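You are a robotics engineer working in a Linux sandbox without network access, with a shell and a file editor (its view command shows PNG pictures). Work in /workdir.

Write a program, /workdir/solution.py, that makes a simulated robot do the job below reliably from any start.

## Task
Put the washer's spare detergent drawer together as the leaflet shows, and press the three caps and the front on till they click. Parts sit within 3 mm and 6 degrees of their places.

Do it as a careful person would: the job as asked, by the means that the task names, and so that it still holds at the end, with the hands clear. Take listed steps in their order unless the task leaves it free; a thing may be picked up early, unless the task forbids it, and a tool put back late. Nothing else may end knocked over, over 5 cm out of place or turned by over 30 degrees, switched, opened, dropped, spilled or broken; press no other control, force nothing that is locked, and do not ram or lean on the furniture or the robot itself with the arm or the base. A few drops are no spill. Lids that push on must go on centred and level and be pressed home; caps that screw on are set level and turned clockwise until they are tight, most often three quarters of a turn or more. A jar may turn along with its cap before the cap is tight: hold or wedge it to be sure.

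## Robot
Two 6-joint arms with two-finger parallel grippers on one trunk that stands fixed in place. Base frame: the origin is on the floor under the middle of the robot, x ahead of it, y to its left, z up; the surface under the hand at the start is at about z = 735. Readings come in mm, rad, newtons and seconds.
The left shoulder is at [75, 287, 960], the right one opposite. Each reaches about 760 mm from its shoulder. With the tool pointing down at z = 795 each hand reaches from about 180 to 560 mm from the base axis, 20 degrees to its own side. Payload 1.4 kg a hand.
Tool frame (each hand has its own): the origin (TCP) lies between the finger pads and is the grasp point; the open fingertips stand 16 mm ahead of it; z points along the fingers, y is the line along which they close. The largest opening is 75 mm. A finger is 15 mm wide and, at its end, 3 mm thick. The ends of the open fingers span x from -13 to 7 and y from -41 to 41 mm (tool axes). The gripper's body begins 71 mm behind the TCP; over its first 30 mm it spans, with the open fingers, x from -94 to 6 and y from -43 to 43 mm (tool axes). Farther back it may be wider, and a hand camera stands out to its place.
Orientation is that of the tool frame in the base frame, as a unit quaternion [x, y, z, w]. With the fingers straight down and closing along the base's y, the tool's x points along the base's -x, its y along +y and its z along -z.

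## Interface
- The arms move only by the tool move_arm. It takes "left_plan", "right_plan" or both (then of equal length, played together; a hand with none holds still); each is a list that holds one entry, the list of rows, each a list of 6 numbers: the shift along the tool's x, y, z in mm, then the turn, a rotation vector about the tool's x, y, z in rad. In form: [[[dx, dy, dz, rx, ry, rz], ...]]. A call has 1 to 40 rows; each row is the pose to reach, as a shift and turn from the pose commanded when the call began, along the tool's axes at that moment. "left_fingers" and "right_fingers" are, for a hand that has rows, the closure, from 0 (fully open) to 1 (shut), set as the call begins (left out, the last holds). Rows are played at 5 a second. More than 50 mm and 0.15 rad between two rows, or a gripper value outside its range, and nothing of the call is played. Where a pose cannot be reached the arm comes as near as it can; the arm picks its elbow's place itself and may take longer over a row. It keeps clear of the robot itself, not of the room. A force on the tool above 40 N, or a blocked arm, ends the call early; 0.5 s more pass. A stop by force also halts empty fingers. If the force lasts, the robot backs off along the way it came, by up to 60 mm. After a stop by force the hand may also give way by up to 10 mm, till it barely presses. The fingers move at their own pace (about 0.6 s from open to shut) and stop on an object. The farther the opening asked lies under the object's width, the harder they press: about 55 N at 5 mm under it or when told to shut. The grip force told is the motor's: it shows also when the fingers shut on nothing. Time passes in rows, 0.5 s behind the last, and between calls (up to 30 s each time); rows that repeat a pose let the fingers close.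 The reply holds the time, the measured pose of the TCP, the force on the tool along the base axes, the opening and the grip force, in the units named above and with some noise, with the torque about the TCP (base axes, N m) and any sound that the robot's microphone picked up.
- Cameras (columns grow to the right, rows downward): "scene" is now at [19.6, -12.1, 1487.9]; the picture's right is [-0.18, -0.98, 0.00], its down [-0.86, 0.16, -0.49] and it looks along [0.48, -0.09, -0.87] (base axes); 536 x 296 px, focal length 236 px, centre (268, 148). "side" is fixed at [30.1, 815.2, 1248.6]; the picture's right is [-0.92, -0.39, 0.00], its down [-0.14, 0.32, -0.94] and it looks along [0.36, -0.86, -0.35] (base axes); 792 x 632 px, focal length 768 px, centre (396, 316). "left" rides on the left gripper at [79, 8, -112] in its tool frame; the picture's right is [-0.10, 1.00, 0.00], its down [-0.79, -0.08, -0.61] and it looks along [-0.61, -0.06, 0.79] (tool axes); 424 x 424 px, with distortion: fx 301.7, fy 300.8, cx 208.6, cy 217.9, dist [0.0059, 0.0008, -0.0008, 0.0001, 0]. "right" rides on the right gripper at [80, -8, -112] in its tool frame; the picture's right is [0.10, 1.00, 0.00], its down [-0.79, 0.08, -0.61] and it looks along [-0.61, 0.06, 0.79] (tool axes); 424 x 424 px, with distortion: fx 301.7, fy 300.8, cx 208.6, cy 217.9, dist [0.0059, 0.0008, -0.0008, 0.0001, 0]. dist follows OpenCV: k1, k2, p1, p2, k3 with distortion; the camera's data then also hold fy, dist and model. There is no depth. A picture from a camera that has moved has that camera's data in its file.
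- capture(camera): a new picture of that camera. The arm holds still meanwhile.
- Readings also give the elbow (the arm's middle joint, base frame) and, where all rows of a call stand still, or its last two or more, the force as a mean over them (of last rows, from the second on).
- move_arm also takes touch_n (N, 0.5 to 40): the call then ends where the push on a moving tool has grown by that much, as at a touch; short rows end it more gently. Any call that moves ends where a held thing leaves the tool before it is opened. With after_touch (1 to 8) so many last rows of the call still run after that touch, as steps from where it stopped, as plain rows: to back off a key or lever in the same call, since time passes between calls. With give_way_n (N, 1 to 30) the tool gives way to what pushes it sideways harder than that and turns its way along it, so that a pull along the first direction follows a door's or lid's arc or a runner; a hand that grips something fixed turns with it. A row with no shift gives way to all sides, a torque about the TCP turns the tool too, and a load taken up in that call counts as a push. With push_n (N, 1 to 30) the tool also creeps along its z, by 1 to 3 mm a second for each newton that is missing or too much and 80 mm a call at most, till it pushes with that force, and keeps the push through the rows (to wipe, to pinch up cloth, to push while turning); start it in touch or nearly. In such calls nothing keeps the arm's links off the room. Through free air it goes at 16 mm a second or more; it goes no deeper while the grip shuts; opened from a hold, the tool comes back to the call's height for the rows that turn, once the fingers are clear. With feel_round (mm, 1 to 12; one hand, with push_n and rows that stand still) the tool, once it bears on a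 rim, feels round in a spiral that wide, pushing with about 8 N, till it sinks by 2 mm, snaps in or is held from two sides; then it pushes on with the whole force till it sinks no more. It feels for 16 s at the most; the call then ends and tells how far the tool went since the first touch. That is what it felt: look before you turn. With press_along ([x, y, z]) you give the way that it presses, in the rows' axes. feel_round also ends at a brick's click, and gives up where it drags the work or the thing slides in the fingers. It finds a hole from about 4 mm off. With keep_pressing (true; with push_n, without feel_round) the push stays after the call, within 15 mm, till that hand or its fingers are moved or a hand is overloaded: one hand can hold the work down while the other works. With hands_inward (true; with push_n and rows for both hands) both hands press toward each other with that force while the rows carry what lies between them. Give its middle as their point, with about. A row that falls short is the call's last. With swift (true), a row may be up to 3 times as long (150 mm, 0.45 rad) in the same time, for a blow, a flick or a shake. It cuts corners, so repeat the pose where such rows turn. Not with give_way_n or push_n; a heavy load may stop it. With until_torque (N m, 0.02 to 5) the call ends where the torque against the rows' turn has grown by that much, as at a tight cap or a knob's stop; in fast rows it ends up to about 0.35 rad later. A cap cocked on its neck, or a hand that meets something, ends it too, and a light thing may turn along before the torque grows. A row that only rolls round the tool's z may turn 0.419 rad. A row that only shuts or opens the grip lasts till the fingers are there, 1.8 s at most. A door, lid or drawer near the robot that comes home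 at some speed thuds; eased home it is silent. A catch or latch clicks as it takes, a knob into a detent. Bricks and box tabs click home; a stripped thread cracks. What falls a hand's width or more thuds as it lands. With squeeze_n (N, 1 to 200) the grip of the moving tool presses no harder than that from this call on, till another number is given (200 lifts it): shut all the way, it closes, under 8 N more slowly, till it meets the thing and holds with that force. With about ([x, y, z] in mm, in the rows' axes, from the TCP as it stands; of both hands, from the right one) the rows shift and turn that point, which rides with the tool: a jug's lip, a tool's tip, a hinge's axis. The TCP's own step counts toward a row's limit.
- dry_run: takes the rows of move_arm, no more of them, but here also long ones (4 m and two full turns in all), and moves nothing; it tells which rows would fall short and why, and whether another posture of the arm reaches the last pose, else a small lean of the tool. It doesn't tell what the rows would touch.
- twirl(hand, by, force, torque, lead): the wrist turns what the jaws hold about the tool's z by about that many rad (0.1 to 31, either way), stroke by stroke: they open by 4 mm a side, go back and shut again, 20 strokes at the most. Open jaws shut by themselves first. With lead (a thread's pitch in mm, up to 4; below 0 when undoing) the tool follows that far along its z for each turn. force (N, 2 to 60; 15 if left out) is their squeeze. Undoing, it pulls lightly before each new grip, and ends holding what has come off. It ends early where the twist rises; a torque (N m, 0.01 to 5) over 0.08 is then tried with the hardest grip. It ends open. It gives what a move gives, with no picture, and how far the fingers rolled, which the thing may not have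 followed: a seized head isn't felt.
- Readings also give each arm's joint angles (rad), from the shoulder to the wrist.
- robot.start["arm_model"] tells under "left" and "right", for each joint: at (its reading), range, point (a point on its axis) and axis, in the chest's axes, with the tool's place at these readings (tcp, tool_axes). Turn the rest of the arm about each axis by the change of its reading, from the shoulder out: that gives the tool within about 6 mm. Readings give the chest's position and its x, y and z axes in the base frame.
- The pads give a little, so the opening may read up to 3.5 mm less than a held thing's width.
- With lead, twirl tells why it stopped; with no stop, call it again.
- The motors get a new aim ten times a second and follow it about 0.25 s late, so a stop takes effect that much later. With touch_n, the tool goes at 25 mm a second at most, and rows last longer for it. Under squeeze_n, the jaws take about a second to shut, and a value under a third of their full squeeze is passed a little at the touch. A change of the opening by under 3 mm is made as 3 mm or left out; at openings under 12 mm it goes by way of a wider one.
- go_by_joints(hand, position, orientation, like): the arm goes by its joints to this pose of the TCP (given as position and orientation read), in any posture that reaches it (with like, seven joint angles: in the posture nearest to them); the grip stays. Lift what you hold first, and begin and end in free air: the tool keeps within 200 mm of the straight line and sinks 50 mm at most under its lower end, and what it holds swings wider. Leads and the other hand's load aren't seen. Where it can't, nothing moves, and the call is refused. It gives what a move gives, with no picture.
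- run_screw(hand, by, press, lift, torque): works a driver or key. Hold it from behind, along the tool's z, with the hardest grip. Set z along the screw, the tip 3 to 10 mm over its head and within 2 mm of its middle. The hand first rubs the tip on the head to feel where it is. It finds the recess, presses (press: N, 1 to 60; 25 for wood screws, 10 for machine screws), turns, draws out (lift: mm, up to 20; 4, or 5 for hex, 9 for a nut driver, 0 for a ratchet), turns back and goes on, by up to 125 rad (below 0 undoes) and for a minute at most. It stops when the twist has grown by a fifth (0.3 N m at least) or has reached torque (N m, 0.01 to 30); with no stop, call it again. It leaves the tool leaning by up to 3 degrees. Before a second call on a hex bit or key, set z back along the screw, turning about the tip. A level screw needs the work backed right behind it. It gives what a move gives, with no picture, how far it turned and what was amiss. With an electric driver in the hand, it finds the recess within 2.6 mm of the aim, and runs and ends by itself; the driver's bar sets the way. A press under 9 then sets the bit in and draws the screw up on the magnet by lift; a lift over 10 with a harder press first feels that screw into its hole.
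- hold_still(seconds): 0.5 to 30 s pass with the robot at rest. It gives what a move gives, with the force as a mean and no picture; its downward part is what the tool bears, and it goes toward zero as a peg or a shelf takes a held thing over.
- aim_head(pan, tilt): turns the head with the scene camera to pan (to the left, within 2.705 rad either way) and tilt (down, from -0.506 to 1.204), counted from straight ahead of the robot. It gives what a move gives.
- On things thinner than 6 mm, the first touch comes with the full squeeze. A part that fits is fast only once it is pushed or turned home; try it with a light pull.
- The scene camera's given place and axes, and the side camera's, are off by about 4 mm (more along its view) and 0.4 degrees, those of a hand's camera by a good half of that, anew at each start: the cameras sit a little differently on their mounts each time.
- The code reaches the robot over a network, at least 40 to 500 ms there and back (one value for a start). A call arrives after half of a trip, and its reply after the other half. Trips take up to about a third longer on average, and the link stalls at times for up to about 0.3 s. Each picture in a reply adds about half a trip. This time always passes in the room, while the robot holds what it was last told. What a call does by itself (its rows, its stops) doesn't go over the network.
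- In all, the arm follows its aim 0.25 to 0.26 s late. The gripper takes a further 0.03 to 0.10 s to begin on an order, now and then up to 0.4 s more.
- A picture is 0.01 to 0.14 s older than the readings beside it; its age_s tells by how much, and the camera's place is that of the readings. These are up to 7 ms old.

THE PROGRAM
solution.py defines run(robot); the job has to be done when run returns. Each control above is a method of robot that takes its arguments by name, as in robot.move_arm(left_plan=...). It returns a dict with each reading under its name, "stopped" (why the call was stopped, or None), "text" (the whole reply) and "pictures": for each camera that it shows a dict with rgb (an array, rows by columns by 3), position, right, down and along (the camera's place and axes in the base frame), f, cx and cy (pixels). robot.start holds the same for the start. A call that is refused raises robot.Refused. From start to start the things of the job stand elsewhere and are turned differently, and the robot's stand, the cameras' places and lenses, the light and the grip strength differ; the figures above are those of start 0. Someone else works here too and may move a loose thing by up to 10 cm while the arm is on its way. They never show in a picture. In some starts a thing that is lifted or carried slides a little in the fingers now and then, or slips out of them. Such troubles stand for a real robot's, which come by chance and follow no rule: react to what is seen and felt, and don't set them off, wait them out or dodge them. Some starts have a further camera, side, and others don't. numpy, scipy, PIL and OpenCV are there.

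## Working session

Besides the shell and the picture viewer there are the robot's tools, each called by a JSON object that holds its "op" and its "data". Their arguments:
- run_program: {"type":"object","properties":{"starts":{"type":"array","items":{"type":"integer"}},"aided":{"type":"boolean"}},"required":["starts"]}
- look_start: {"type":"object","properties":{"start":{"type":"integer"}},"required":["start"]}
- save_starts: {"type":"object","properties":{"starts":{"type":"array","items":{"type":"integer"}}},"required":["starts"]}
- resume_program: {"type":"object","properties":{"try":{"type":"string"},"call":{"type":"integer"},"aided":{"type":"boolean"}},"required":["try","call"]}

Start 0 reads:
clock: 0.0
left_position: [257.2, 88.2, 996.8]
left_orientation: [0.004, 1.0, -0.004, 0.0]
left_wrist_force: [0.6, -0.3, 0.1]
left_moment: [0.02, -0.01, 0.0]
left_width: 74.9
left_gripper_force: 0.2
left_joint angles: [0.717, 0.185, 0.0, 1.557, 1.396, 1.566, 0.71]
left_elbow: [112.0, 254.9, 1219.8]
right_position: [313.0, -239.7, 1014.9]
right_orientation: [-0.002, 1.0, 0.004, 0.0]
right_wrist_force: [0.3, -0.2, -0.1]
right_moment: [0.0, 0.0, -0.02]
right_width: 74.9
right_gripper_force: 0.0
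right_joint angles: [0.197, 0.124, 0.0, 1.555, 1.461, 1.562, 0.194]
right_elbow: [111.0, -290.0, 1221.9]
chest position: [-0.0, 0.1, 960.1]
chest axes: [[1.0, -0.0004, 0.0], [0.0004, 1.0, 0.0], [0.0, 0.0, 1.0]]
head pan, tilt: [-0.182, 1.056]
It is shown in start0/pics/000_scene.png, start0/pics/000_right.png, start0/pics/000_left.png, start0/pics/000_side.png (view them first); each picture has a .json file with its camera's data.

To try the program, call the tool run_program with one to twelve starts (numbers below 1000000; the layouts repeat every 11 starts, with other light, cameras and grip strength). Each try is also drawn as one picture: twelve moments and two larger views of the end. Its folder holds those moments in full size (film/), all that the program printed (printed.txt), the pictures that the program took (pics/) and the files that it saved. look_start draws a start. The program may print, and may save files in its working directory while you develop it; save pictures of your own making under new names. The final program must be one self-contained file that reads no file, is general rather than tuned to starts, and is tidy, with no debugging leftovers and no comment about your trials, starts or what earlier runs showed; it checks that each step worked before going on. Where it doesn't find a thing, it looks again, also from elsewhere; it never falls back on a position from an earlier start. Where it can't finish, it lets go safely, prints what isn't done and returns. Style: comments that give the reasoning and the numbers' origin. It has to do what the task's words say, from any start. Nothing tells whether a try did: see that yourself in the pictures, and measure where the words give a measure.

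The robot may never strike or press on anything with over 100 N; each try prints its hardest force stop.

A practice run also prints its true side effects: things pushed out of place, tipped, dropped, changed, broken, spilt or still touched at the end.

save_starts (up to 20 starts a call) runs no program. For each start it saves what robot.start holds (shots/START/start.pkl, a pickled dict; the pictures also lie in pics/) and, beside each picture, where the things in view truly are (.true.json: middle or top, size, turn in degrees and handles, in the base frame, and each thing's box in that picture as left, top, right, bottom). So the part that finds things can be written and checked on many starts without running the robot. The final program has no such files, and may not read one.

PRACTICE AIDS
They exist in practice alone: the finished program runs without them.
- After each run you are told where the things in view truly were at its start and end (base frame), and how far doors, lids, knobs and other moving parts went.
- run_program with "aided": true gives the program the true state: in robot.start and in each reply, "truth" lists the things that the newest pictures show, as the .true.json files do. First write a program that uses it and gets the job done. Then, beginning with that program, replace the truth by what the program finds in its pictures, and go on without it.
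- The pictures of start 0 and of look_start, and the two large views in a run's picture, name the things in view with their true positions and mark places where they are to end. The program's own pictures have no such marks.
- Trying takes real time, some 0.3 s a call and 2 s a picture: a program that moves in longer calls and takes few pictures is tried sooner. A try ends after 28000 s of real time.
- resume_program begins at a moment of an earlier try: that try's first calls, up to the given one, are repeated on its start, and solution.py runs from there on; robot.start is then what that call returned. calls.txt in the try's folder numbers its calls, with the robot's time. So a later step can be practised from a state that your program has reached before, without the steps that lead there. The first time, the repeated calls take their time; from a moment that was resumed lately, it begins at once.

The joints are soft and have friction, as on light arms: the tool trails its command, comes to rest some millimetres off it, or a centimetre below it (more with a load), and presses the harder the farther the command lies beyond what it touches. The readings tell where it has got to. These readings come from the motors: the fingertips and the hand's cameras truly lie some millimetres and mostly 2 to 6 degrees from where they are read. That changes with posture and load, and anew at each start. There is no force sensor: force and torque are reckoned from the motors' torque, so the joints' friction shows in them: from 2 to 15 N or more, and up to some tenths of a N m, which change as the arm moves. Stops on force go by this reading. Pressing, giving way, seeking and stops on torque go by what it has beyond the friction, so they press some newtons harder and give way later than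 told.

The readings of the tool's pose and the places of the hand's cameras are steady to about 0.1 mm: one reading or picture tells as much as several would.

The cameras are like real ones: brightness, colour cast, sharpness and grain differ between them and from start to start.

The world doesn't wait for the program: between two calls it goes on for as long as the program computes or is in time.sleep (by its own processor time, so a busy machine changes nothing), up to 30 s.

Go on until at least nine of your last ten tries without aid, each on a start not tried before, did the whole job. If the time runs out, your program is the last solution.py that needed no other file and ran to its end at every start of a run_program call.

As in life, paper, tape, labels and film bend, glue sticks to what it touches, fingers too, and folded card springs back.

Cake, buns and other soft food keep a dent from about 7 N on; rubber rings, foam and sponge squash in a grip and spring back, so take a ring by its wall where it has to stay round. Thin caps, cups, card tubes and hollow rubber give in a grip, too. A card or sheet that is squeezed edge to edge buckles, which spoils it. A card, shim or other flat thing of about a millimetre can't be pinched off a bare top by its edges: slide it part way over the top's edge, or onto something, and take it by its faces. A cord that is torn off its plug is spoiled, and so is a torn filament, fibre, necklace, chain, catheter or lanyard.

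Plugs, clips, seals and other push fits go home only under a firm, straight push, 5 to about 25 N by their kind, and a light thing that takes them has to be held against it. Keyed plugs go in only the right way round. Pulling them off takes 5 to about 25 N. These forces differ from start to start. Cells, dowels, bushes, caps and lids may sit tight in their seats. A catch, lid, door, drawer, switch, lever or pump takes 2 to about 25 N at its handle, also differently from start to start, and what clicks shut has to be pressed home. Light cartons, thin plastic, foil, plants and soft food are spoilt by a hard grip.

```bash
cd /workdir; ls -laR . | head -60; cat start0/pics/*.json
```

```text
.:
total 16
drwxr-xr-x  4 agent agent 4096 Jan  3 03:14 .
drwxr-xr-x 22 root  root  4096 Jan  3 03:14 ..
drwxr-xr-x  2 agent agent 4096 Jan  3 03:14 pics
drwxr-xr-x  3 agent agent 4096 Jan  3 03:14 start0

./pics:
total 8
drwxr-xr-x 2 agent agent 4096 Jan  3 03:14 .
drwxr-xr-x 4 agent agent 4096 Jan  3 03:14 ..

./start0:
total 12
drwxr-xr-x 3 agent agent 4096 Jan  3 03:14 .
drwxr-xr-x 4 agent agent 4096 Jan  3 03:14 ..
drwxr-xr-x 2 agent agent 4096 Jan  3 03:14 pics

./start0/pics:
total 1496
drwxr-xr-x 2 agent agent   4096 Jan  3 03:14 .
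drwxr-xr-x 3 agent agent   4096 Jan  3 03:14 ..
-rw-r--r-- 1 agent agent    274 Jan  1  1970 000_left.json
-rw-r--r-- 1 agent agent 246988 Jan  1  1970 000_left.png
-rw-r--r-- 1 agent agent    274 Jan  1  1970 000_right.json
-rw-r--r-- 1 agent agent 235723 Jan  1  1970 000_right.png
-rw-r--r-- 1 agent agent    196 Jan  1  1970 000_scene.json
-rw-r--r-- 1 agent agent 260462 Jan  1  1970 000_scene.png
-rw-r--r-- 1 agent agent    195 Jan  1  1970 000_side.json
-rw-r--r-- 1 agent agent 755433 Jan  1  1970 000_side.png
{"position": [179.1, 99.0, 1108.6], "right": [0.1049, 0.9945, -0.008], "down": [0.7876, -0.0782, 0.6113], "along": [0.6073, -0.0704, -0.7914], "f": 301.7, "cx": 208.6, "cy": 217.9, "fy": 300.8, "dist": [0.0059, 0.0008, -0.0008, 0.0001, 0], "model": "radial", "age_s": 0.127}{"position": [232.6, -249.8, 1126.1], "right": [-0.1014, 0.9948, 0.0074], "down": [0.7874, 0.0757, 0.6118], "along": [0.6081, 0.0678, -0.791], "f": 301.7, "cx": 208.6, "cy": 217.9, "fy": 300.8, "dist": [0.0059, 0.0008, -0.0008, 0.0001, 0], "model": "radial", "age_s": 0.128}{"position": [19.6, -12.1, 1487.9], "right": [-0.1814, -0.9834, 0.0], "down": [-0.8558, 0.1579, -0.4926], "along": [0.4844, -0.0894, -0.8703], "f": 235.9, "cx": 268.0, "cy": 148.0, "age_s": 0.137}{"position": [30.1, 815.2, 1248.6], "right": [-0.9215, -0.3885, 0.0], "down": [-0.1353, 0.321, -0.9374], "along": [0.3642, -0.8637, -0.3484], "f": 768.4, "cx": 396.0, "cy": 316.0, "age_s": 0.112}
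```

View /workdir/start0/pics/000_scene.png

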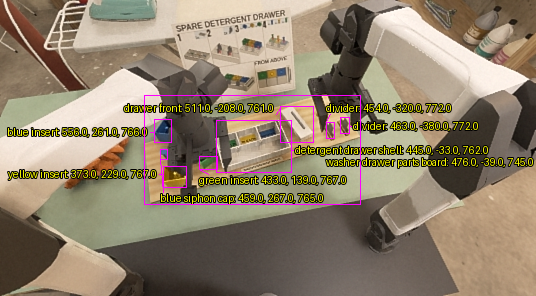

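View /workdir/start0/pics/000_right.png

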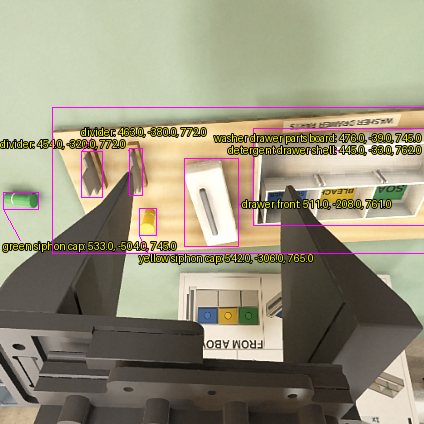

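View /workdir/start0/pics/000_left.png

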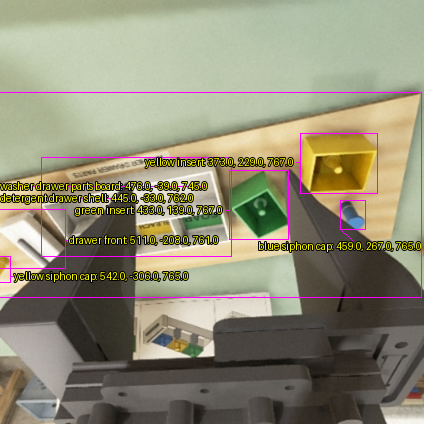

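View /workdir/start0/pics/000_side.png

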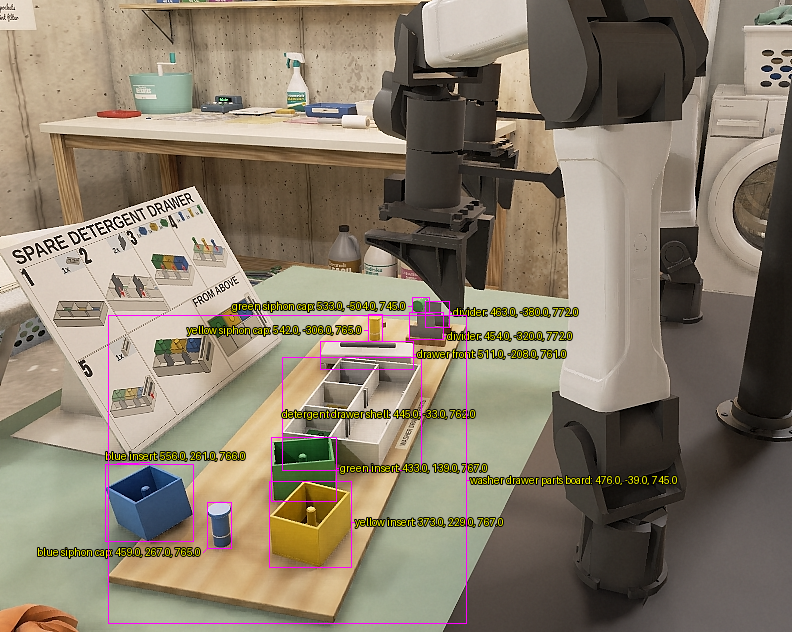

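{"op": "save_starts", "data": {"starts": [0,1,2,3,4,5,6,7,8,9,10,11,12,13,14,15,16,17,18,19]}}

```text
shots/0: start.pkl, pics/000_scene.true.json, pics/000_right.true.json, pics/000_left.true.json, pics/000_side.true.json
shots/1: start.pkl, pics/000_scene.true.json, pics/000_right.true.json, pics/000_left.true.json, pics/000_side.true.json
shots/2: start.pkl, pics/000_scene.true.json, pics/000_right.true.json, pics/000_left.true.json, pics/000_side.true.json
shots/3: start.pkl, pics/000_scene.true.json, pics/000_right.true.json, pics/000_left.true.json, pics/000_side.true.json
shots/4: start.pkl, pics/000_scene.true.json, pics/000_right.true.json, pics/000_left.true.json, pics/000_side.true.json
shots/5: start.pkl, pics/000_scene.true.json, pics/000_right.true.json, pics/000_left.true.json, pics/000_side.true.json
shots/6: start.pkl, pics/000_scene.true.json, pics/000_right.true.json, pics/000_left.true.json, pics/000_side.true.json
shots/7: start.pkl, pics/000_scene.true.json, pics/000_right.true.json, pics/000_left.true.json, pics/000_side.true.json
shots/8: start.pkl, pics/000_scene.true.json, pics/000_right.true.json, pics/000_left.true.json, pics/000_side.true.json
shots/9: start.pkl, pics/000_scene.true.json, pics/000_right.true.json, pics/000_left.true.json, pics/000_side.true.json
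shots/10: start.pkl, pics/000_scene.true.json, pics/000_right.true.json, pics/000_left.true.json, pics/000_side.true.json
shots/11: start.pkl, pics/000_scene.true.json, pics/000_right.true.json, pics/000_left.true.json, pics/000_side.true.json
shots/12: start.pkl, pics/000_scene.true.json, pics/000_right.true.json, pics/000_left.true.json, pics/000_side.true.json
shots/13: start.pkl, pics/000_scene.true.json, pics/000_right.true.json, pics/000_left.true.json, pics/000_side.true.json
shots/14: start.pkl, pics/000_scene.true.json, pics/000_right.true.json, pics/000_left.true.json, pics/000_side.true.json
shots/15: start.pkl, pics/000_scene.true.json, pics/000_right.true.json, pics/000_left.true.json, pics/000_side.true.json
shots/16: start.pkl, pics/000_scene.true.json, pics/000_right.true.json, pics/000_left.true.json, pics/000_side.true.json
shots/17: start.pkl, pics/000_scene.true.json, pics/000_right.true.json, pics/000_left.true.json, pics/000_side.true.json
shots/18: start.pkl, pics/000_scene.true.json, pics/000_right.true.json, pics/000_left.true.json, pics/000_side.true.json
shots/19: start.pkl, pics/000_scene.true.json, pics/000_right.true.json, pics/000_left.true.json, pics/000_side.true.json
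```

```bash
cd /workdir; nproc; free -g; python3 -c "
import numpy, scipy, cv2, PIL, sys
print(sys.version, numpy.__version__, scipy.__version__, cv2.__version__, PIL.__version__)"; pip list 2>/dev/null
```

```text
2
               total        used        free      shared  buff/cache   available
Mem:               3           0           3           0           0           3
Swap:              0           0           0
3.13.15 (main, Aug  5 2026, 12:25:43) [GCC 15.3.0] 2.3.5 1.16.1 4.12.0 12.3.0
```

View /workdir/shots/0/pics/000_side.png

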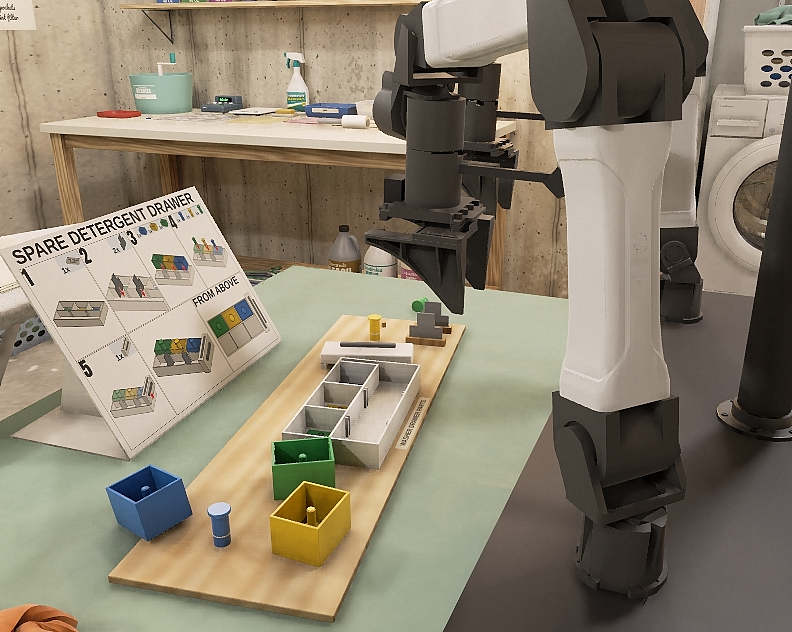

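```bash
cd /workdir; cat > tl.py <<'E'
import json,glob,pickle,sys
import numpy as np
for s in range(20):
    T={}
    for f in sorted(glob.glob(f'shots/{s}/pics/*.true.json')):
        d=json.load(open(f))
        for t in d['things']:
            T[(t['name'],tuple(t['centre']))]=t
    st=pickle.load(open(f'shots/{s}/start.pkl','rb'))
    print('== start',s,{c:(p['rgb'].shape[:2],p['f']) for c,p in st['pictures'].items()}, st['left_position'],st['right_position'],st['chest position'],st['head pan, tilt'])
    if s<13:
      for k in sorted(T):
        t=T[k]; print('   %-28s'%t['name'],t['centre'],t['size'],t['yaw'],t['tilt'],t['foot_top_z'],{a:b for a,b in t.items() if a not in('name','centre','size','yaw','tilt','foot_top_z','box')})
E
python3 tl.py
```

```text
== start 0 {'scene': ((296, 536), 235.9), 'right': ((424, 424), 301.7), 'left': ((424, 424), 301.7), 'side': ((632, 792), 768.4)} [257.2, 88.2, 996.8] [313.0, -239.7, 1014.9] [-0.0, 0.1, 960.1] [-0.182, 1.056]
   blue insert                  [556.0, 261.0, 766.0] [70.0, 56.0, 46.0] 158.0 11 [735.0, 797.0] {}
   blue siphon cap              [459.0, 267.0, 765.0] [24.0, 24.0, 42.0] -81.0 0 [744.0, 786.0] {}
   detergent drawer shell       [445.0, -33.0, 762.0] [240.0, 125.0, 36.0] -81.0 0 [744.0, 780.0] {}
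   divider                      [454.0, -320.0, 772.0] [3.0, 57.0, 56.0] -81.0 0 [744.0, 800.0] {}
   divider                      [463.0, -380.0, 772.0] [3.0, 57.0, 56.0] -81.0 0 [744.0, 800.0] {}
   drawer front                 [511.0, -208.0, 761.0] [34.0, 144.0, 53.0] -79.0 90 [744.0, 778.0] {}
   green insert                 [433.0, 139.0, 767.0] [70.0, 56.0, 46.0] -148.0 0 [744.0, 790.0] {}
   green siphon cap             [533.0, -504.0, 745.0] [24.0, 24.0, 42.0] -20.0 86 [730.0, 761.0] {}
   washer drawer parts board    [476.0, -39.0, 745.0] [760.0, 235.0, 21.0] -81.0 0 [735.0, 756.0] {}
   yellow insert                [373.0, 229.0, 767.0] [70.0, 56.0, 46.0] -90.0 0 [744.0, 790.0] {}
   yellow siphon cap            [542.0, -306.0, 765.0] [24.0, 24.0, 42.0] -81.0 0 [744.0, 786.0] {}
== start 1 {'scene': ((296, 536), 245.6), 'right': ((424, 424), 301.7), 'left': ((424, 424), 301.7), 'side': ((632, 792), 760.2)} [302.0, 392.3, 963.9] [204.6, -524.2, 962.8] [-0.1, 0.1, 959.9] [-0.309, 0.944]
   blue insert                  [659.0, 74.0, 767.0] [70.0, 56.0, 46.0] 2.0 0 [744.0, 790.0] {}
   blue siphon cap              [559.0, 168.0, 755.0] [24.0, 24.0, 42.0] 62.0 86 [741.0, 768.0] {}
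   detergent drawer shell       [515.0, -128.0, 762.0] [240.0, 125.0, 36.0] -90.0 0 [744.0, 780.0] {}
   divider                      [480.0, -473.0, 772.0] [3.0, 57.0, 56.0] -90.0 0 [744.0, 800.0] {}
   divider                      [480.0, -413.0, 772.0] [3.0, 57.0, 56.0] -90.0 0 [744.0, 800.0] {}
   drawer front                 [513.0, -350.0, 761.0] [34.0, 144.0, 53.0] -82.0 90 [744.0, 778.0] {}
   green insert                 [371.0, -233.0, 758.0] [70.0, 56.0, 46.0] 152.0 0 [735.0, 781.0] {}
   green siphon cap             [585.0, -564.0, 745.0] [24.0, 24.0, 42.0] -2.0 86 [730.0, 761.0] {}
   small folded t-shirt         [357.0, 680.0, 745.0] [189.0, 229.0, 21.0] -91.0 0 [733.0, 757.0] {}
   small folded t-shirt         [358.0, 677.0, 766.0] [189.0, 229.0, 21.0] -89.0 0 [756.0, 777.0] {}Traceback (most recent call last):
  File "/workdir/tl.py", line 13, in <module>
    t=T[k]; print('   %-28s'%t['name'],t['centre'],t['size'],t['yaw'],t['tilt'],t['foot_top_z'],{a:b for a,b in t.items() if a not in('name','centre','size','yaw','tilt','foot_top_z','box')})
                                                   ~^^^^^^^^
KeyError: 'size'
```

```bash
cd /workdir; python3 -c "
import cv2,numpy as np
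ims=[cv2.imread(f'shots/{s}/pics/000_scene.png') for s in range(12)]
ims=[cv2.resize(i,(660,365),interpolation=cv2.INTER_CUBIC) for i in ims]
cv2.imwrite('m_scene.png',np.vstack([np.hstack(ims[i*3:i*3+3]) for i in range(4)]))
im=cv2.imread('shots/0/pics/000_side.png')
cv2.imwrite('z.png',cv2.resize(im[170:480,0:480],None,fx=3.5,fy=3.5,interpolation=cv2.INTER_CUBIC))
"
```

```text
(no output)
```

View /workdir/m_scene.png

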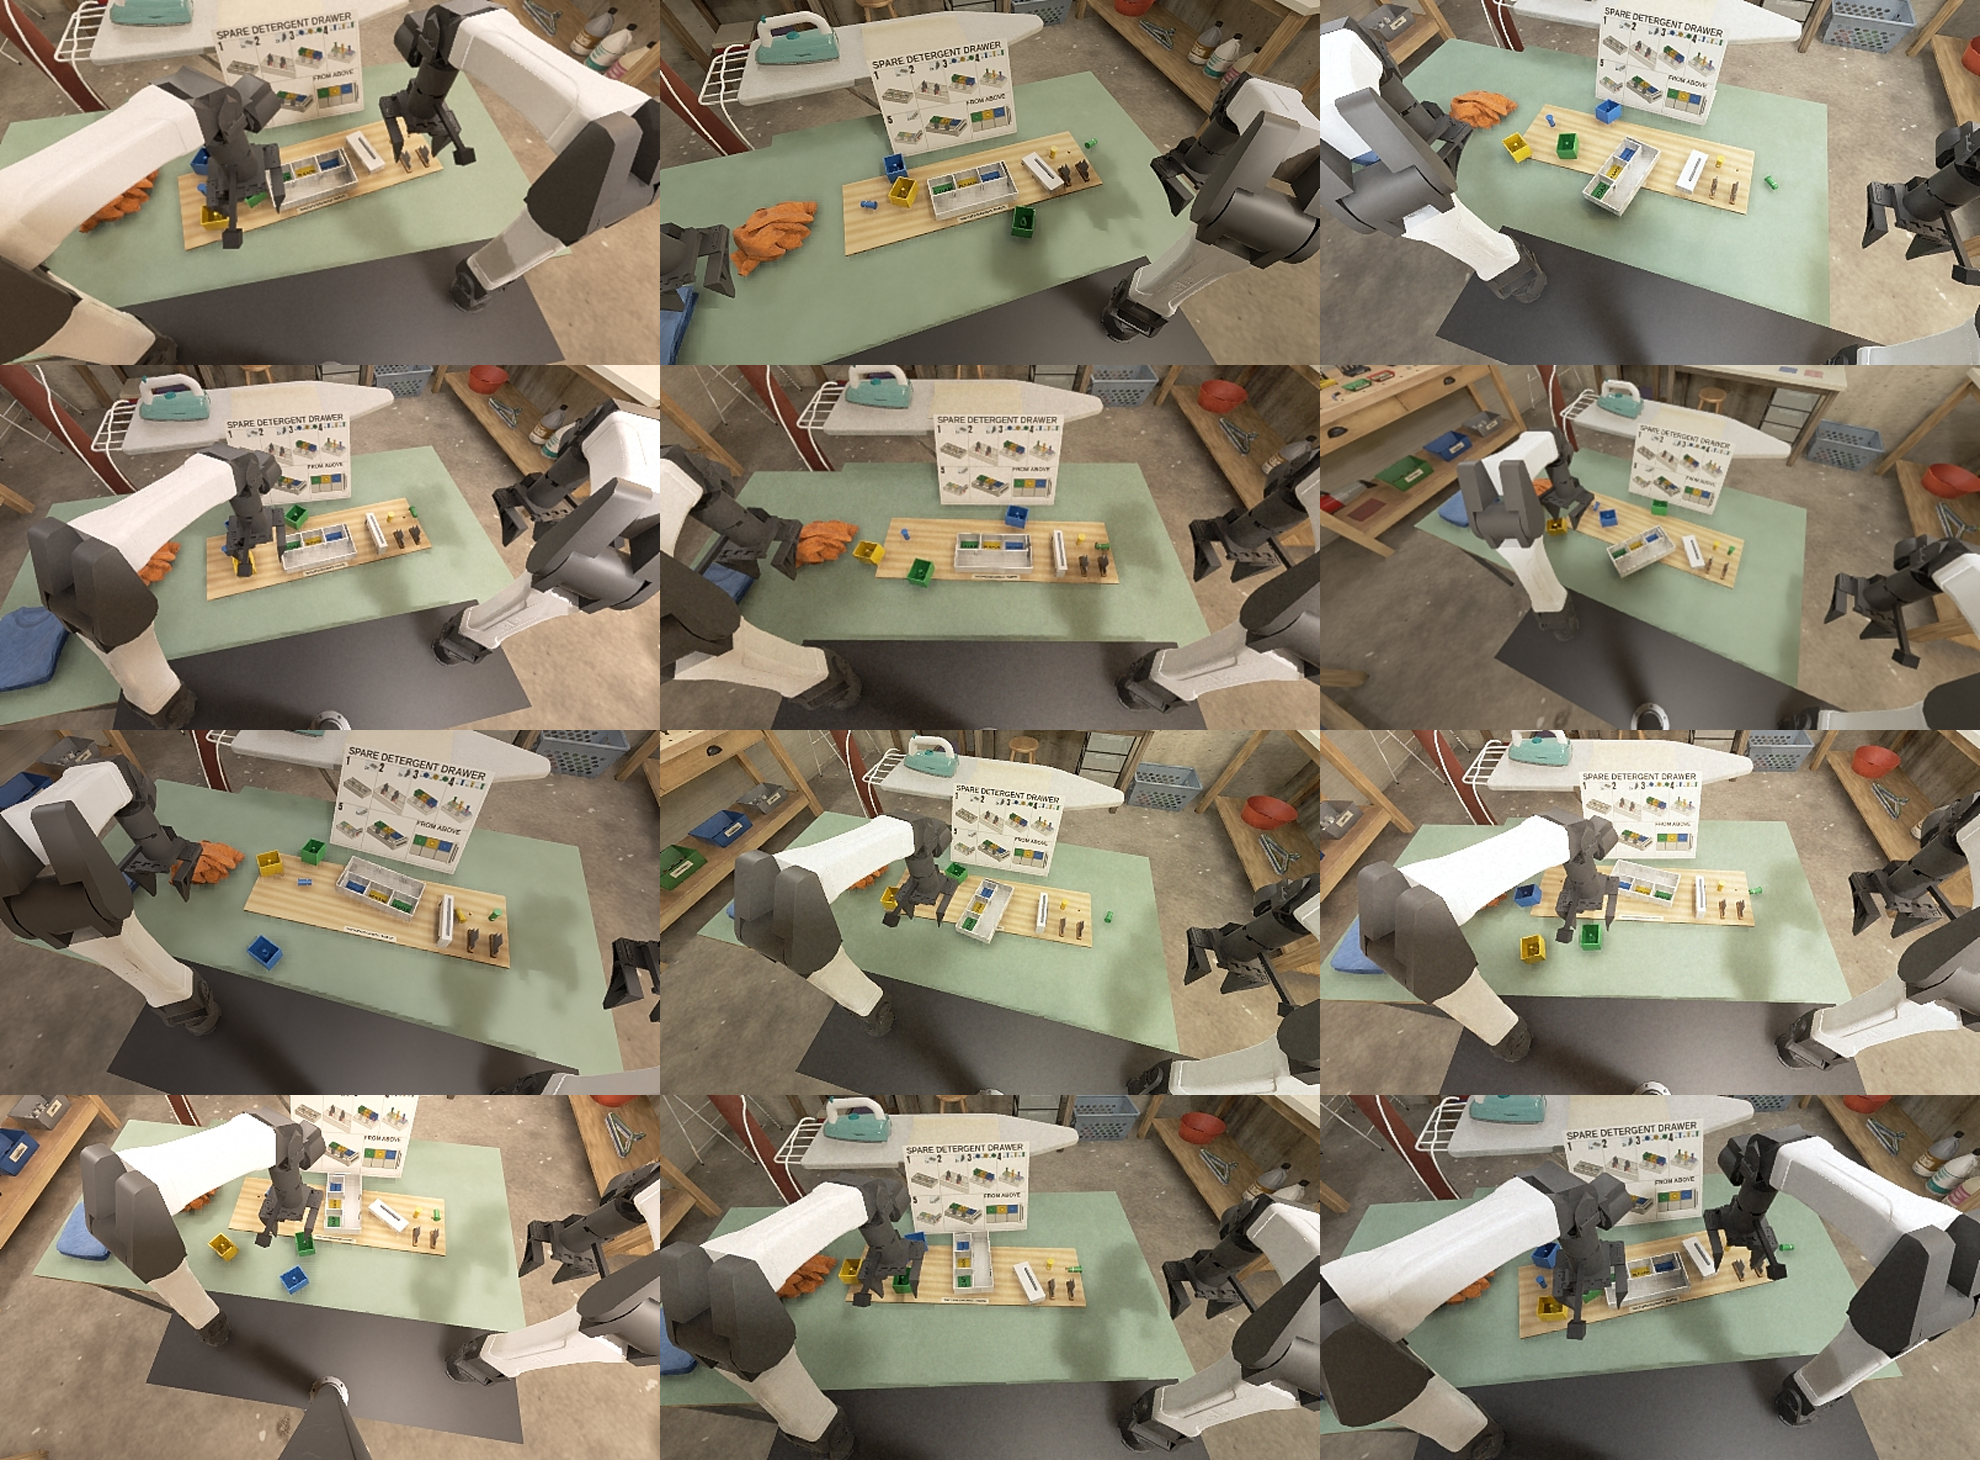

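View /workdir/z.png

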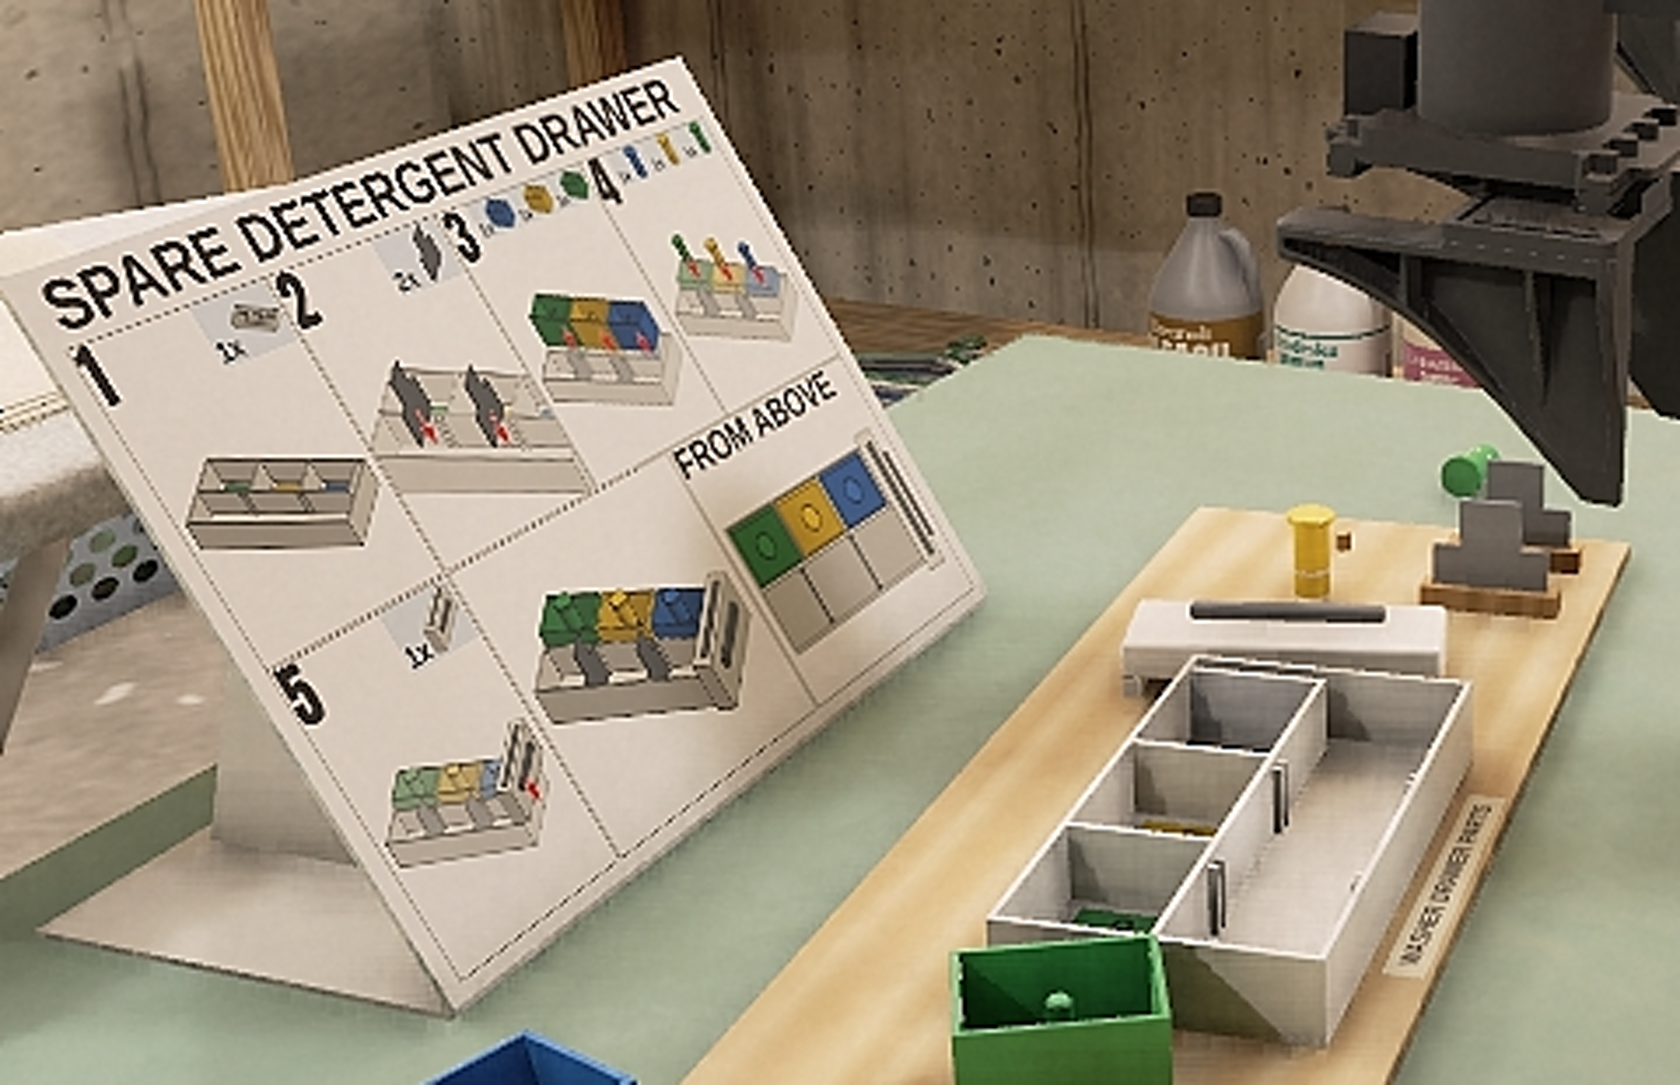

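```bash
cd /workdir; cat > tl.py <<'E'
import json,glob,pickle,sys
import numpy as np
for s in range(20):
    T={}
    for f in sorted(glob.glob(f'shots/{s}/pics/*.true.json')):
        d=json.load(open(f))
        for t in d['things']:
            T[(t['name'],str(t.get('centre')))]=t
    st=pickle.load(open(f'shots/{s}/start.pkl','rb'))
    print('== start',s,{c:(p['rgb'].shape[:2],p['f']) for c,p in st['pictures'].items()}, st['left_position'],st['right_position'],st['head pan, tilt'])
    if s<12:
      for k in sorted(T):
        t=T[k]
        if any(w in t['name'] for w in ('insert','cap','shell','divider','front','parts')): print('   %-26s'%t['name'],t['centre'],t['yaw'],t['tilt'],t['foot_top_z'])
        elif s in(1,2): print('      ',t)
E
python3 tl.py
```

```text
== start 0 {'scene': ((296, 536), 235.9), 'right': ((424, 424), 301.7), 'left': ((424, 424), 301.7), 'side': ((632, 792), 768.4)} [257.2, 88.2, 996.8] [313.0, -239.7, 1014.9] [-0.182, 1.056]
   blue insert                [556.0, 261.0, 766.0] 158.0 11 [735.0, 797.0]
   blue siphon cap            [459.0, 267.0, 765.0] -81.0 0 [744.0, 786.0]
   detergent drawer shell     [445.0, -33.0, 762.0] -81.0 0 [744.0, 780.0]
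   divider                    [454.0, -320.0, 772.0] -81.0 0 [744.0, 800.0]
   divider                    [463.0, -380.0, 772.0] -81.0 0 [744.0, 800.0]
   drawer front               [511.0, -208.0, 761.0] -79.0 90 [744.0, 778.0]
   green insert               [433.0, 139.0, 767.0] -148.0 0 [744.0, 790.0]
   green siphon cap           [533.0, -504.0, 745.0] -20.0 86 [730.0, 761.0]
   washer drawer parts board  [476.0, -39.0, 745.0] -81.0 0 [735.0, 756.0]
   yellow insert              [373.0, 229.0, 767.0] -90.0 0 [744.0, 790.0]
   yellow siphon cap          [542.0, -306.0, 765.0] -81.0 0 [744.0, 786.0]
== start 1 {'scene': ((296, 536), 245.6), 'right': ((424, 424), 301.7), 'left': ((424, 424), 301.7), 'side': ((632, 792), 760.2)} [302.0, 392.3, 963.9] [204.6, -524.2, 962.8] [-0.309, 0.944]
   blue insert                [659.0, 74.0, 767.0] 2.0 0 [744.0, 790.0]
   blue siphon cap            [559.0, 168.0, 755.0] 62.0 86 [741.0, 768.0]
   detergent drawer shell     [515.0, -128.0, 762.0] -90.0 0 [744.0, 780.0]
   divider                    [480.0, -413.0, 772.0] -90.0 0 [744.0, 800.0]
   divider                    [480.0, -473.0, 772.0] -90.0 0 [744.0, 800.0]
   drawer front               [513.0, -350.0, 761.0] -82.0 90 [744.0, 778.0]
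   green insert               [371.0, -233.0, 758.0] 152.0 0 [735.0, 781.0]
   green siphon cap           [585.0, -564.0, 745.0] -2.0 86 [730.0, 761.0]
       {'name': 'small folded t-shirt', 'centre': [357.0, 680.0, 745.0], 'size': [189.0, 229.0, 21.0], 'yaw': -91.0, 'tilt': 0, 'foot_top_z': [733.0, 757.0]}
       {'name': 'small folded t-shirt', 'centre': [358.0, 677.0, 766.0], 'size': [189.0, 229.0, 21.0], 'yaw': -89.0, 'tilt': 0, 'foot_top_z': [756.0, 777.0]}
       {'name': 'small orange t-shirt', 'centre': [551.0, 418.0, 766.0], 'corners': [[622.0, 314.0, 737.0], [644.0, 467.0, 736.0], [453.0, 494.0, 753.0], [463.0, 397.0, 809.0]], 'top_z': 836.0, 'own_corners': [[519.0, 407.0, 744.0], [545.0, 400.0, 736.0], [609.0, 332.0, 736.0], [524.0, 518.0, 737.0]], 'lies_open': 0.21, 'neck': [595.0, 435.0, 737.0], 'box': [432, 511, 681, 632]}
   yellow insert              [562.0, 63.0, 767.0] -32.0 0 [744.0, 790.0]
   yellow siphon cap          [570.0, -413.0, 765.0] -90.0 0 [744.0, 786.0]
== start 2 {'scene': ((296, 536), 233.0), 'right': ((424, 424), 301.7), 'left': ((424, 424), 301.7), 'side': ((632, 792), 868.2)} [173.3, 531.0, 1020.5] [312.0, -364.5, 962.5] [0.295, 1.023]
   blue insert                [667.0, 374.0, 765.0] -19.0 11 [735.0, 796.0]
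   blue siphon cap            [568.0, 545.0, 765.0] -90.0 0 [744.0, 786.0]
   detergent drawer shell     [442.0, 236.0, 762.0] -12.0 0 [744.0, 780.0]
   divider                    [477.0, -36.0, 772.0] -90.0 0 [744.0, 800.0]
   divider                    [477.0, -96.0, 772.0] -90.0 0 [744.0, 800.0]
   drawer front               [514.0, 39.0, 761.0] -128.0 90 [744.0, 778.0]
   green insert               [485.0, 441.0, 767.0] 19.0 0 [744.0, 790.0]
   green siphon cap           [552.0, -201.0, 745.0] -65.0 86 [730.0, 761.0]
   yellow insert              [433.0, 593.0, 767.0] -122.0 0 [744.0, 790.0]
   yellow siphon cap          [567.0, -35.0, 765.0] -90.0 0 [744.0, 786.0]
== start 3 {'scene': ((296, 536), 201.1), 'right': ((424, 424), 301.7), 'left': ((424, 424), 301.7), 'side': ((632, 792), 706.2)} [320.6, 84.1, 966.2] [232.0, -496.9, 1022.1] [-0.197, 1.025]
   blue insert                [582.0, 206.0, 767.0] -144.0 0 [744.0, 790.0]
   blue siphon cap            [494.0, 244.0, 765.0] -86.0 0 [744.0, 786.0]
   detergent drawer shell     [453.0, -54.0, 762.0] -86.0 0 [744.0, 780.0]
   divider                    [437.0, -341.0, 772.0] -86.0 0 [744.0, 800.0]
   divider                    [441.0, -400.0, 772.0] -86.0 0 [744.0, 800.0]
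   drawer front               [467.0, -263.0, 770.0] -86.0 0 [744.0, 797.0]
   green insert               [591.0, 0.0, 767.0] 137.0 0 [744.0, 790.0]
   green siphon cap           [541.0, -433.0, 755.0] -177.0 85 [741.0, 768.0]
   washer drawer parts board  [484.0, -62.0, 745.0] -86.0 0 [735.0, 756.0]
   yellow insert              [433.0, 187.0, 767.0] 9.0 0 [744.0, 790.0]
   yellow siphon cap          [527.0, -335.0, 765.0] -86.0 0 [744.0, 786.0]
== start 4 {'scene': ((296, 536), 212.3), 'right': ((424, 424), 301.7), 'left': ((424, 424), 301.7), 'side': ((632, 792), 716.9)} [266.9, 454.5, 991.7] [260.7, -471.2, 998.9] [0.009, 1.016]
   blue insert                [600.0, -93.0, 767.0] 73.0 0 [744.0, 790.0]
   blue siphon cap            [523.0, 283.0, 765.0] -91.0 0 [744.0, 786.0]
   detergent drawer shell     [456.0, -11.0, 762.0] -91.0 0 [744.0, 780.0]
   divider                    [414.0, -355.0, 772.0] -91.0 0 [744.0, 800.0]
   divider                    [415.0, -295.0, 772.0] -91.0 0 [744.0, 800.0]
   drawer front               [452.0, -221.0, 770.0] -91.0 0 [744.0, 797.0]
   green insert               [381.0, 210.0, 767.0] -14.0 0 [744.0, 790.0]
   green siphon cap           [486.0, -369.0, 755.0] 89.0 86 [741.0, 768.0]
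   yellow insert              [454.0, 390.0, 763.0] -106.0 8 [735.0, 791.0]
   yellow siphon cap          [505.0, -297.0, 765.0] -91.0 0 [744.0, 786.0]
== start 5 {'scene': ((296, 536), 178.3), 'right': ((424, 424), 301.7), 'left': ((424, 424), 301.7), 'side': ((632, 792), 808.1)} [320.2, 454.1, 965.6] [314.3, -352.9, 963.0] [0.401, 0.995]
   blue insert                [524.0, 441.0, 767.0] 125.0 0 [744.0, 790.0]
   blue siphon cap            [572.0, 533.0, 755.0] -170.0 86 [741.0, 768.0]
   detergent drawer shell     [434.0, 243.0, 762.0] -37.0 0 [744.0, 780.0]
   divider                    [478.0, -25.0, 772.0] -90.0 0 [744.0, 800.0]
   divider                    [478.0, -85.0, 772.0] -90.0 0 [744.0, 800.0]
   drawer front               [509.0, 53.0, 761.0] -94.0 90 [744.0, 778.0]
   green insert               [671.0, 260.0, 765.0] -74.0 13 [735.0, 796.0]
   green siphon cap           [568.0, -85.0, 765.0] -90.0 0 [744.0, 786.0]
   washer drawer parts board  [543.0, 250.0, 745.0] -90.0 0 [735.0, 756.0]
   yellow insert              [398.0, 622.0, 763.0] -59.0 8 [735.0, 792.0]
   yellow siphon cap          [568.0, -25.0, 765.0] -90.0 0 [744.0, 786.0]
== start 6 {'scene': ((296, 536), 235.1), 'right': ((424, 424), 301.7), 'left': ((424, 424), 301.7), 'side': ((632, 792), 452.0)} [263.7, 458.6, 961.3] [260.2, -468.7, 964.2] [0.258, 1.045]
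   blue insert                [260.0, 265.0, 758.0] 69.0 0 [735.0, 781.0]
   blue siphon cap            [512.0, 234.0, 755.0] -71.0 86 [741.0, 768.0]
   detergent drawer shell     [548.0, 6.0, 762.0] 79.0 0 [744.0, 780.0]
   divider                    [445.0, -269.0, 772.0] -88.0 0 [744.0, 800.0]
   divider                    [446.0, -329.0, 772.0] -88.0 0 [744.0, 800.0]
   drawer front               [478.0, -193.0, 770.0] -88.0 0 [744.0, 797.0]
   green insert               [627.0, 241.0, 765.0] -9.0 11 [735.0, 795.0]
   green siphon cap           [536.0, -326.0, 765.0] -88.0 0 [744.0, 786.0]
   yellow insert              [542.0, 359.0, 767.0] -56.0 0 [744.0, 790.0]
   yellow siphon cap          [518.0, -235.0, 755.0] 24.0 86 [741.0, 768.0]
== start 7 {'scene': ((296, 536), 194.8), 'right': ((424, 424), 301.7), 'left': ((424, 424), 301.7), 'side': ((632, 792), 868.2)} [301.1, 258.6, 964.8] [291.9, -410.1, 962.5] [0.246, 0.983]
   blue insert                [641.0, 469.0, 767.0] 92.0 0 [744.0, 790.0]
   blue siphon cap            [553.0, 379.0, 755.0] 132.0 86 [741.0, 768.0]
   detergent drawer shell     [504.0, 154.0, 762.0] -9.0 0 [744.0, 780.0]
   divider                    [498.0, -124.0, 772.0] -87.0 0 [744.0, 800.0]
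   divider                    [501.0, -184.0, 772.0] -87.0 0 [744.0, 800.0]
   drawer front               [530.0, -47.0, 770.0] -87.0 0 [744.0, 797.0]
   green insert               [636.0, 313.0, 767.0] 71.0 0 [744.0, 790.0]
   green siphon cap           [590.0, -288.0, 745.0] -85.0 86 [730.0, 761.0]
   washer drawer parts board  [550.0, 154.0, 745.0] -87.0 0 [735.0, 756.0]
   yellow insert              [461.0, 503.0, 767.0] -175.0 0 [744.0, 790.0]
   yellow siphon cap          [588.0, -120.0, 765.0] -87.0 0 [744.0, 786.0]
== start 8 {'scene': ((296, 536), 206.3), 'right': ((424, 424), 301.7), 'left': ((424, 424), 301.7), 'side': ((632, 792), 455.8)} [300.9, 147.4, 966.1] [270.2, -458.2, 1025.8] [0.028, 1.035]
   blue insert                [521.0, 442.0, 764.0] -82.0 10 [735.0, 794.0]
   blue siphon cap            [596.0, 293.0, 755.0] 90.0 86 [741.0, 768.0]
   detergent drawer shell     [588.0, 43.0, 762.0] 74.0 0 [744.0, 780.0]
   divider                    [485.0, -289.0, 772.0] -92.0 0 [744.0, 800.0]
   divider                    [487.0, -229.0, 772.0] -92.0 0 [744.0, 800.0]
   drawer front               [524.0, -155.0, 770.0] -92.0 0 [744.0, 797.0]
   green insert               [370.0, 200.0, 758.0] -175.0 0 [735.0, 781.0]
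   green siphon cap           [573.0, -359.0, 745.0] -168.0 86 [730.0, 761.0]
   washer drawer parts board  [560.0, 44.0, 745.0] -92.0 0 [735.0, 756.0]
   yellow insert              [324.0, 374.0, 758.0] -162.0 0 [735.0, 781.0]
   yellow siphon cap          [577.0, -231.0, 765.0] -92.0 0 [744.0, 786.0]
== start 9 {'scene': ((296, 536), 198.2), 'right': ((424, 424), 301.7), 'left': ((424, 424), 301.7), 'side': ((632, 792), 449.1)} [300.5, 143.0, 965.3] [276.7, -449.1, 963.4] [0.143, 1.201]
   blue insert                [261.0, 156.0, 758.0] -48.0 0 [735.0, 781.0]
   blue siphon cap            [591.0, 315.0, 754.0] 60.0 86 [739.0, 770.0]
   detergent drawer shell     [578.0, 38.0, 762.0] 5.0 0 [744.0, 780.0]
   divider                    [478.0, -225.0, 772.0] -90.0 0 [744.0, 800.0]
   divider                    [478.0, -285.0, 772.0] -90.0 0 [744.0, 800.0]
   drawer front               [543.0, -125.0, 761.0] -36.0 90 [744.0, 778.0]
   green insert               [393.0, 144.0, 763.0] 19.0 7 [735.0, 791.0]
   green siphon cap           [578.0, -298.0, 755.0] 24.0 86 [741.0, 769.0]
   washer drawer parts board  [543.0, 50.0, 745.0] -90.0 0 [735.0, 756.0]
   yellow insert              [342.0, 412.0, 758.0] -122.0 0 [735.0, 781.0]
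   yellow siphon cap          [568.0, -225.0, 765.0] -90.0 0 [744.0, 786.0]
== start 10 {'scene': ((296, 536), 220.8), 'right': ((424, 424), 301.7), 'left': ((424, 424), 301.7), 'side': ((632, 792), 810.4)} [343.4, 195.8, 965.7] [273.0, -451.0, 962.9] [-0.024, 0.979]
   blue insert                [668.0, 239.0, 767.0] -76.0 0 [744.0, 790.0]
   blue siphon cap            [590.0, 271.0, 755.0] -29.0 86 [741.0, 768.0]
   detergent drawer shell     [588.0, 40.0, 762.0] 3.0 0 [744.0, 780.0]
   divider                    [466.0, -274.0, 772.0] -93.0 0 [744.0, 800.0]
   divider                    [470.0, -214.0, 772.0] -93.0 0 [744.0, 800.0]
   drawer front               [498.0, -141.0, 761.0] -68.0 90 [744.0, 778.0]
   green insert               [511.0, 259.0, 767.0] 2.0 0 [744.0, 790.0]
   green siphon cap           [545.0, -304.0, 755.0] 88.0 86 [741.0, 768.0]
   washer drawer parts board  [550.0, 57.0, 745.0] -93.0 0 [735.0, 756.0]
   yellow insert              [552.0, 431.0, 767.0] 178.0 0 [744.0, 790.0]
   yellow siphon cap          [559.0, -219.0, 765.0] -93.0 0 [744.0, 786.0]
== start 11 {'scene': ((296, 536), 229.8), 'right': ((424, 424), 301.7), 'left': ((424, 424), 301.7), 'side': ((632, 792), 868.2)} [260.5, 77.1, 999.9] [328.8, -216.5, 991.7] [-0.087, 1.035]
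   blue insert                [556.0, 261.0, 766.0] 158.0 11 [735.0, 797.0]
   blue siphon cap            [459.0, 267.0, 765.0] -81.0 0 [744.0, 786.0]
   detergent drawer shell     [445.0, -33.0, 762.0] -81.0 0 [744.0, 780.0]
   divider                    [454.0, -320.0, 772.0] -81.0 0 [744.0, 800.0]
   divider                    [463.0, -380.0, 772.0] -81.0 0 [744.0, 800.0]
   drawer front               [511.0, -208.0, 761.0] -79.0 90 [744.0, 778.0]
   green insert               [433.0, 139.0, 767.0] -148.0 0 [744.0, 790.0]
   green siphon cap           [533.0, -504.0, 745.0] -20.0 86 [730.0, 761.0]
   washer drawer parts board  [476.0, -39.0, 745.0] -81.0 0 [735.0, 756.0]
   yellow insert              [373.0, 229.0, 767.0] -90.0 0 [744.0, 790.0]
   yellow siphon cap          [542.0, -306.0, 765.0] -81.0 0 [744.0, 786.0]
== start 12 {'scene': ((296, 536), 207.1), 'right': ((424, 424), 301.7), 'left': ((424, 424), 301.7), 'side': ((632, 792), 868.2)} [302.4, 392.7, 963.5] [200.8, -520.0, 964.9] [-0.195, 1.094]
== start 13 {'scene': ((296, 536), 232.3), 'right': ((424, 424), 301.7), 'left': ((424, 424), 301.7), 'side': ((632, 792), 868.2)} [273.7, 284.2, 1028.7] [311.9, -365.2, 962.7] [0.318, 0.993]
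== start 14 {'scene': ((296, 536), 199.1), 'right': ((424, 424), 301.7), 'left': ((424, 424), 301.7), 'side': ((632, 792), 595.0)} [285.7, 422.3, 961.3] [232.9, -500.2, 994.4] [-0.138, 0.833]
== start 15 {'scene': ((296, 536), 216.8), 'right': ((424, 424), 301.7), 'left': ((424, 424), 301.7), 'side': ((632, 792), 636.1)} [267.5, 454.8, 994.8] [259.8, -470.0, 1013.0] [0.061, 1.037]
== start 16 {'scene': ((296, 536), 214.2), 'right': ((424, 424), 301.7), 'left': ((424, 424), 301.7), 'side': ((632, 792), 868.2)} [300.4, 356.9, 1021.1] [315.6, -353.9, 963.2] [0.721, 0.862]
== start 17 {'scene': ((296, 536), 239.7), 'right': ((424, 424), 301.7), 'left': ((424, 424), 301.7), 'side': ((632, 792), 415.3)} [311.0, 123.0, 990.1] [261.7, -467.0, 962.2] [0.202, 1.031]
== start 18 {'scene': ((296, 536), 198.0), 'right': ((424, 424), 301.7), 'left': ((424, 424), 301.7), 'side': ((632, 792), 868.2)} [332.6, 215.0, 995.6] [291.2, -411.2, 961.8] [0.127, 1.0]
== start 19 {'scene': ((296, 536), 202.6), 'right': ((424, 424), 301.7), 'left': ((424, 424), 301.7), 'side': ((632, 792), 868.2)} [313.1, 115.6, 988.6] [267.3, -456.3, 1005.6] [0.003, 1.038]
```

{"op": "look_start", "data": {"start": 4}}

```text
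clock: 0.0
left_position: [266.9, 454.5, 991.7]
left_orientation: [-0.003, 1.0, 0.004, -0.004]
left_wrist_force: [0.2, 0.0, 0.0]
left_moment: [0.0, -0.03, -0.01]
left_width: 75.0
left_gripper_force: 0.0
left_joint angles: [-0.548, 0.089, 0.0, 1.689, 1.367, 1.581, -0.541]
left_elbow: [97.0, 322.0, 1223.0]
right_position: [260.7, -471.2, 998.9]
right_orientation: [0.004, 1.0, -0.003, 0.0]
right_wrist_force: [-0.4, -0.4, 0.2]
right_moment: [0.0, 0.0, 0.01]
right_width: 75.0
right_gripper_force: 0.1
right_joint angles: [-0.607, 0.099, 0.0, 1.646, 1.393, 1.576, -0.6]
right_elbow: [98.0, -327.0, 1223.1]
chest position: [0.1, -0.2, 960.0]
chest axes: [[1.0, -0.0004, 0.0], [0.0004, 1.0, 0.0], [0.0, 0.0, 1.0]]
head pan, tilt: [0.009, 1.016]
pictures: runs/002_start4/pics/000_scene.png, runs/002_start4/pics/000_right.png, runs/002_start4/pics/000_left.png, runs/002_start4/pics/000_side.png
```

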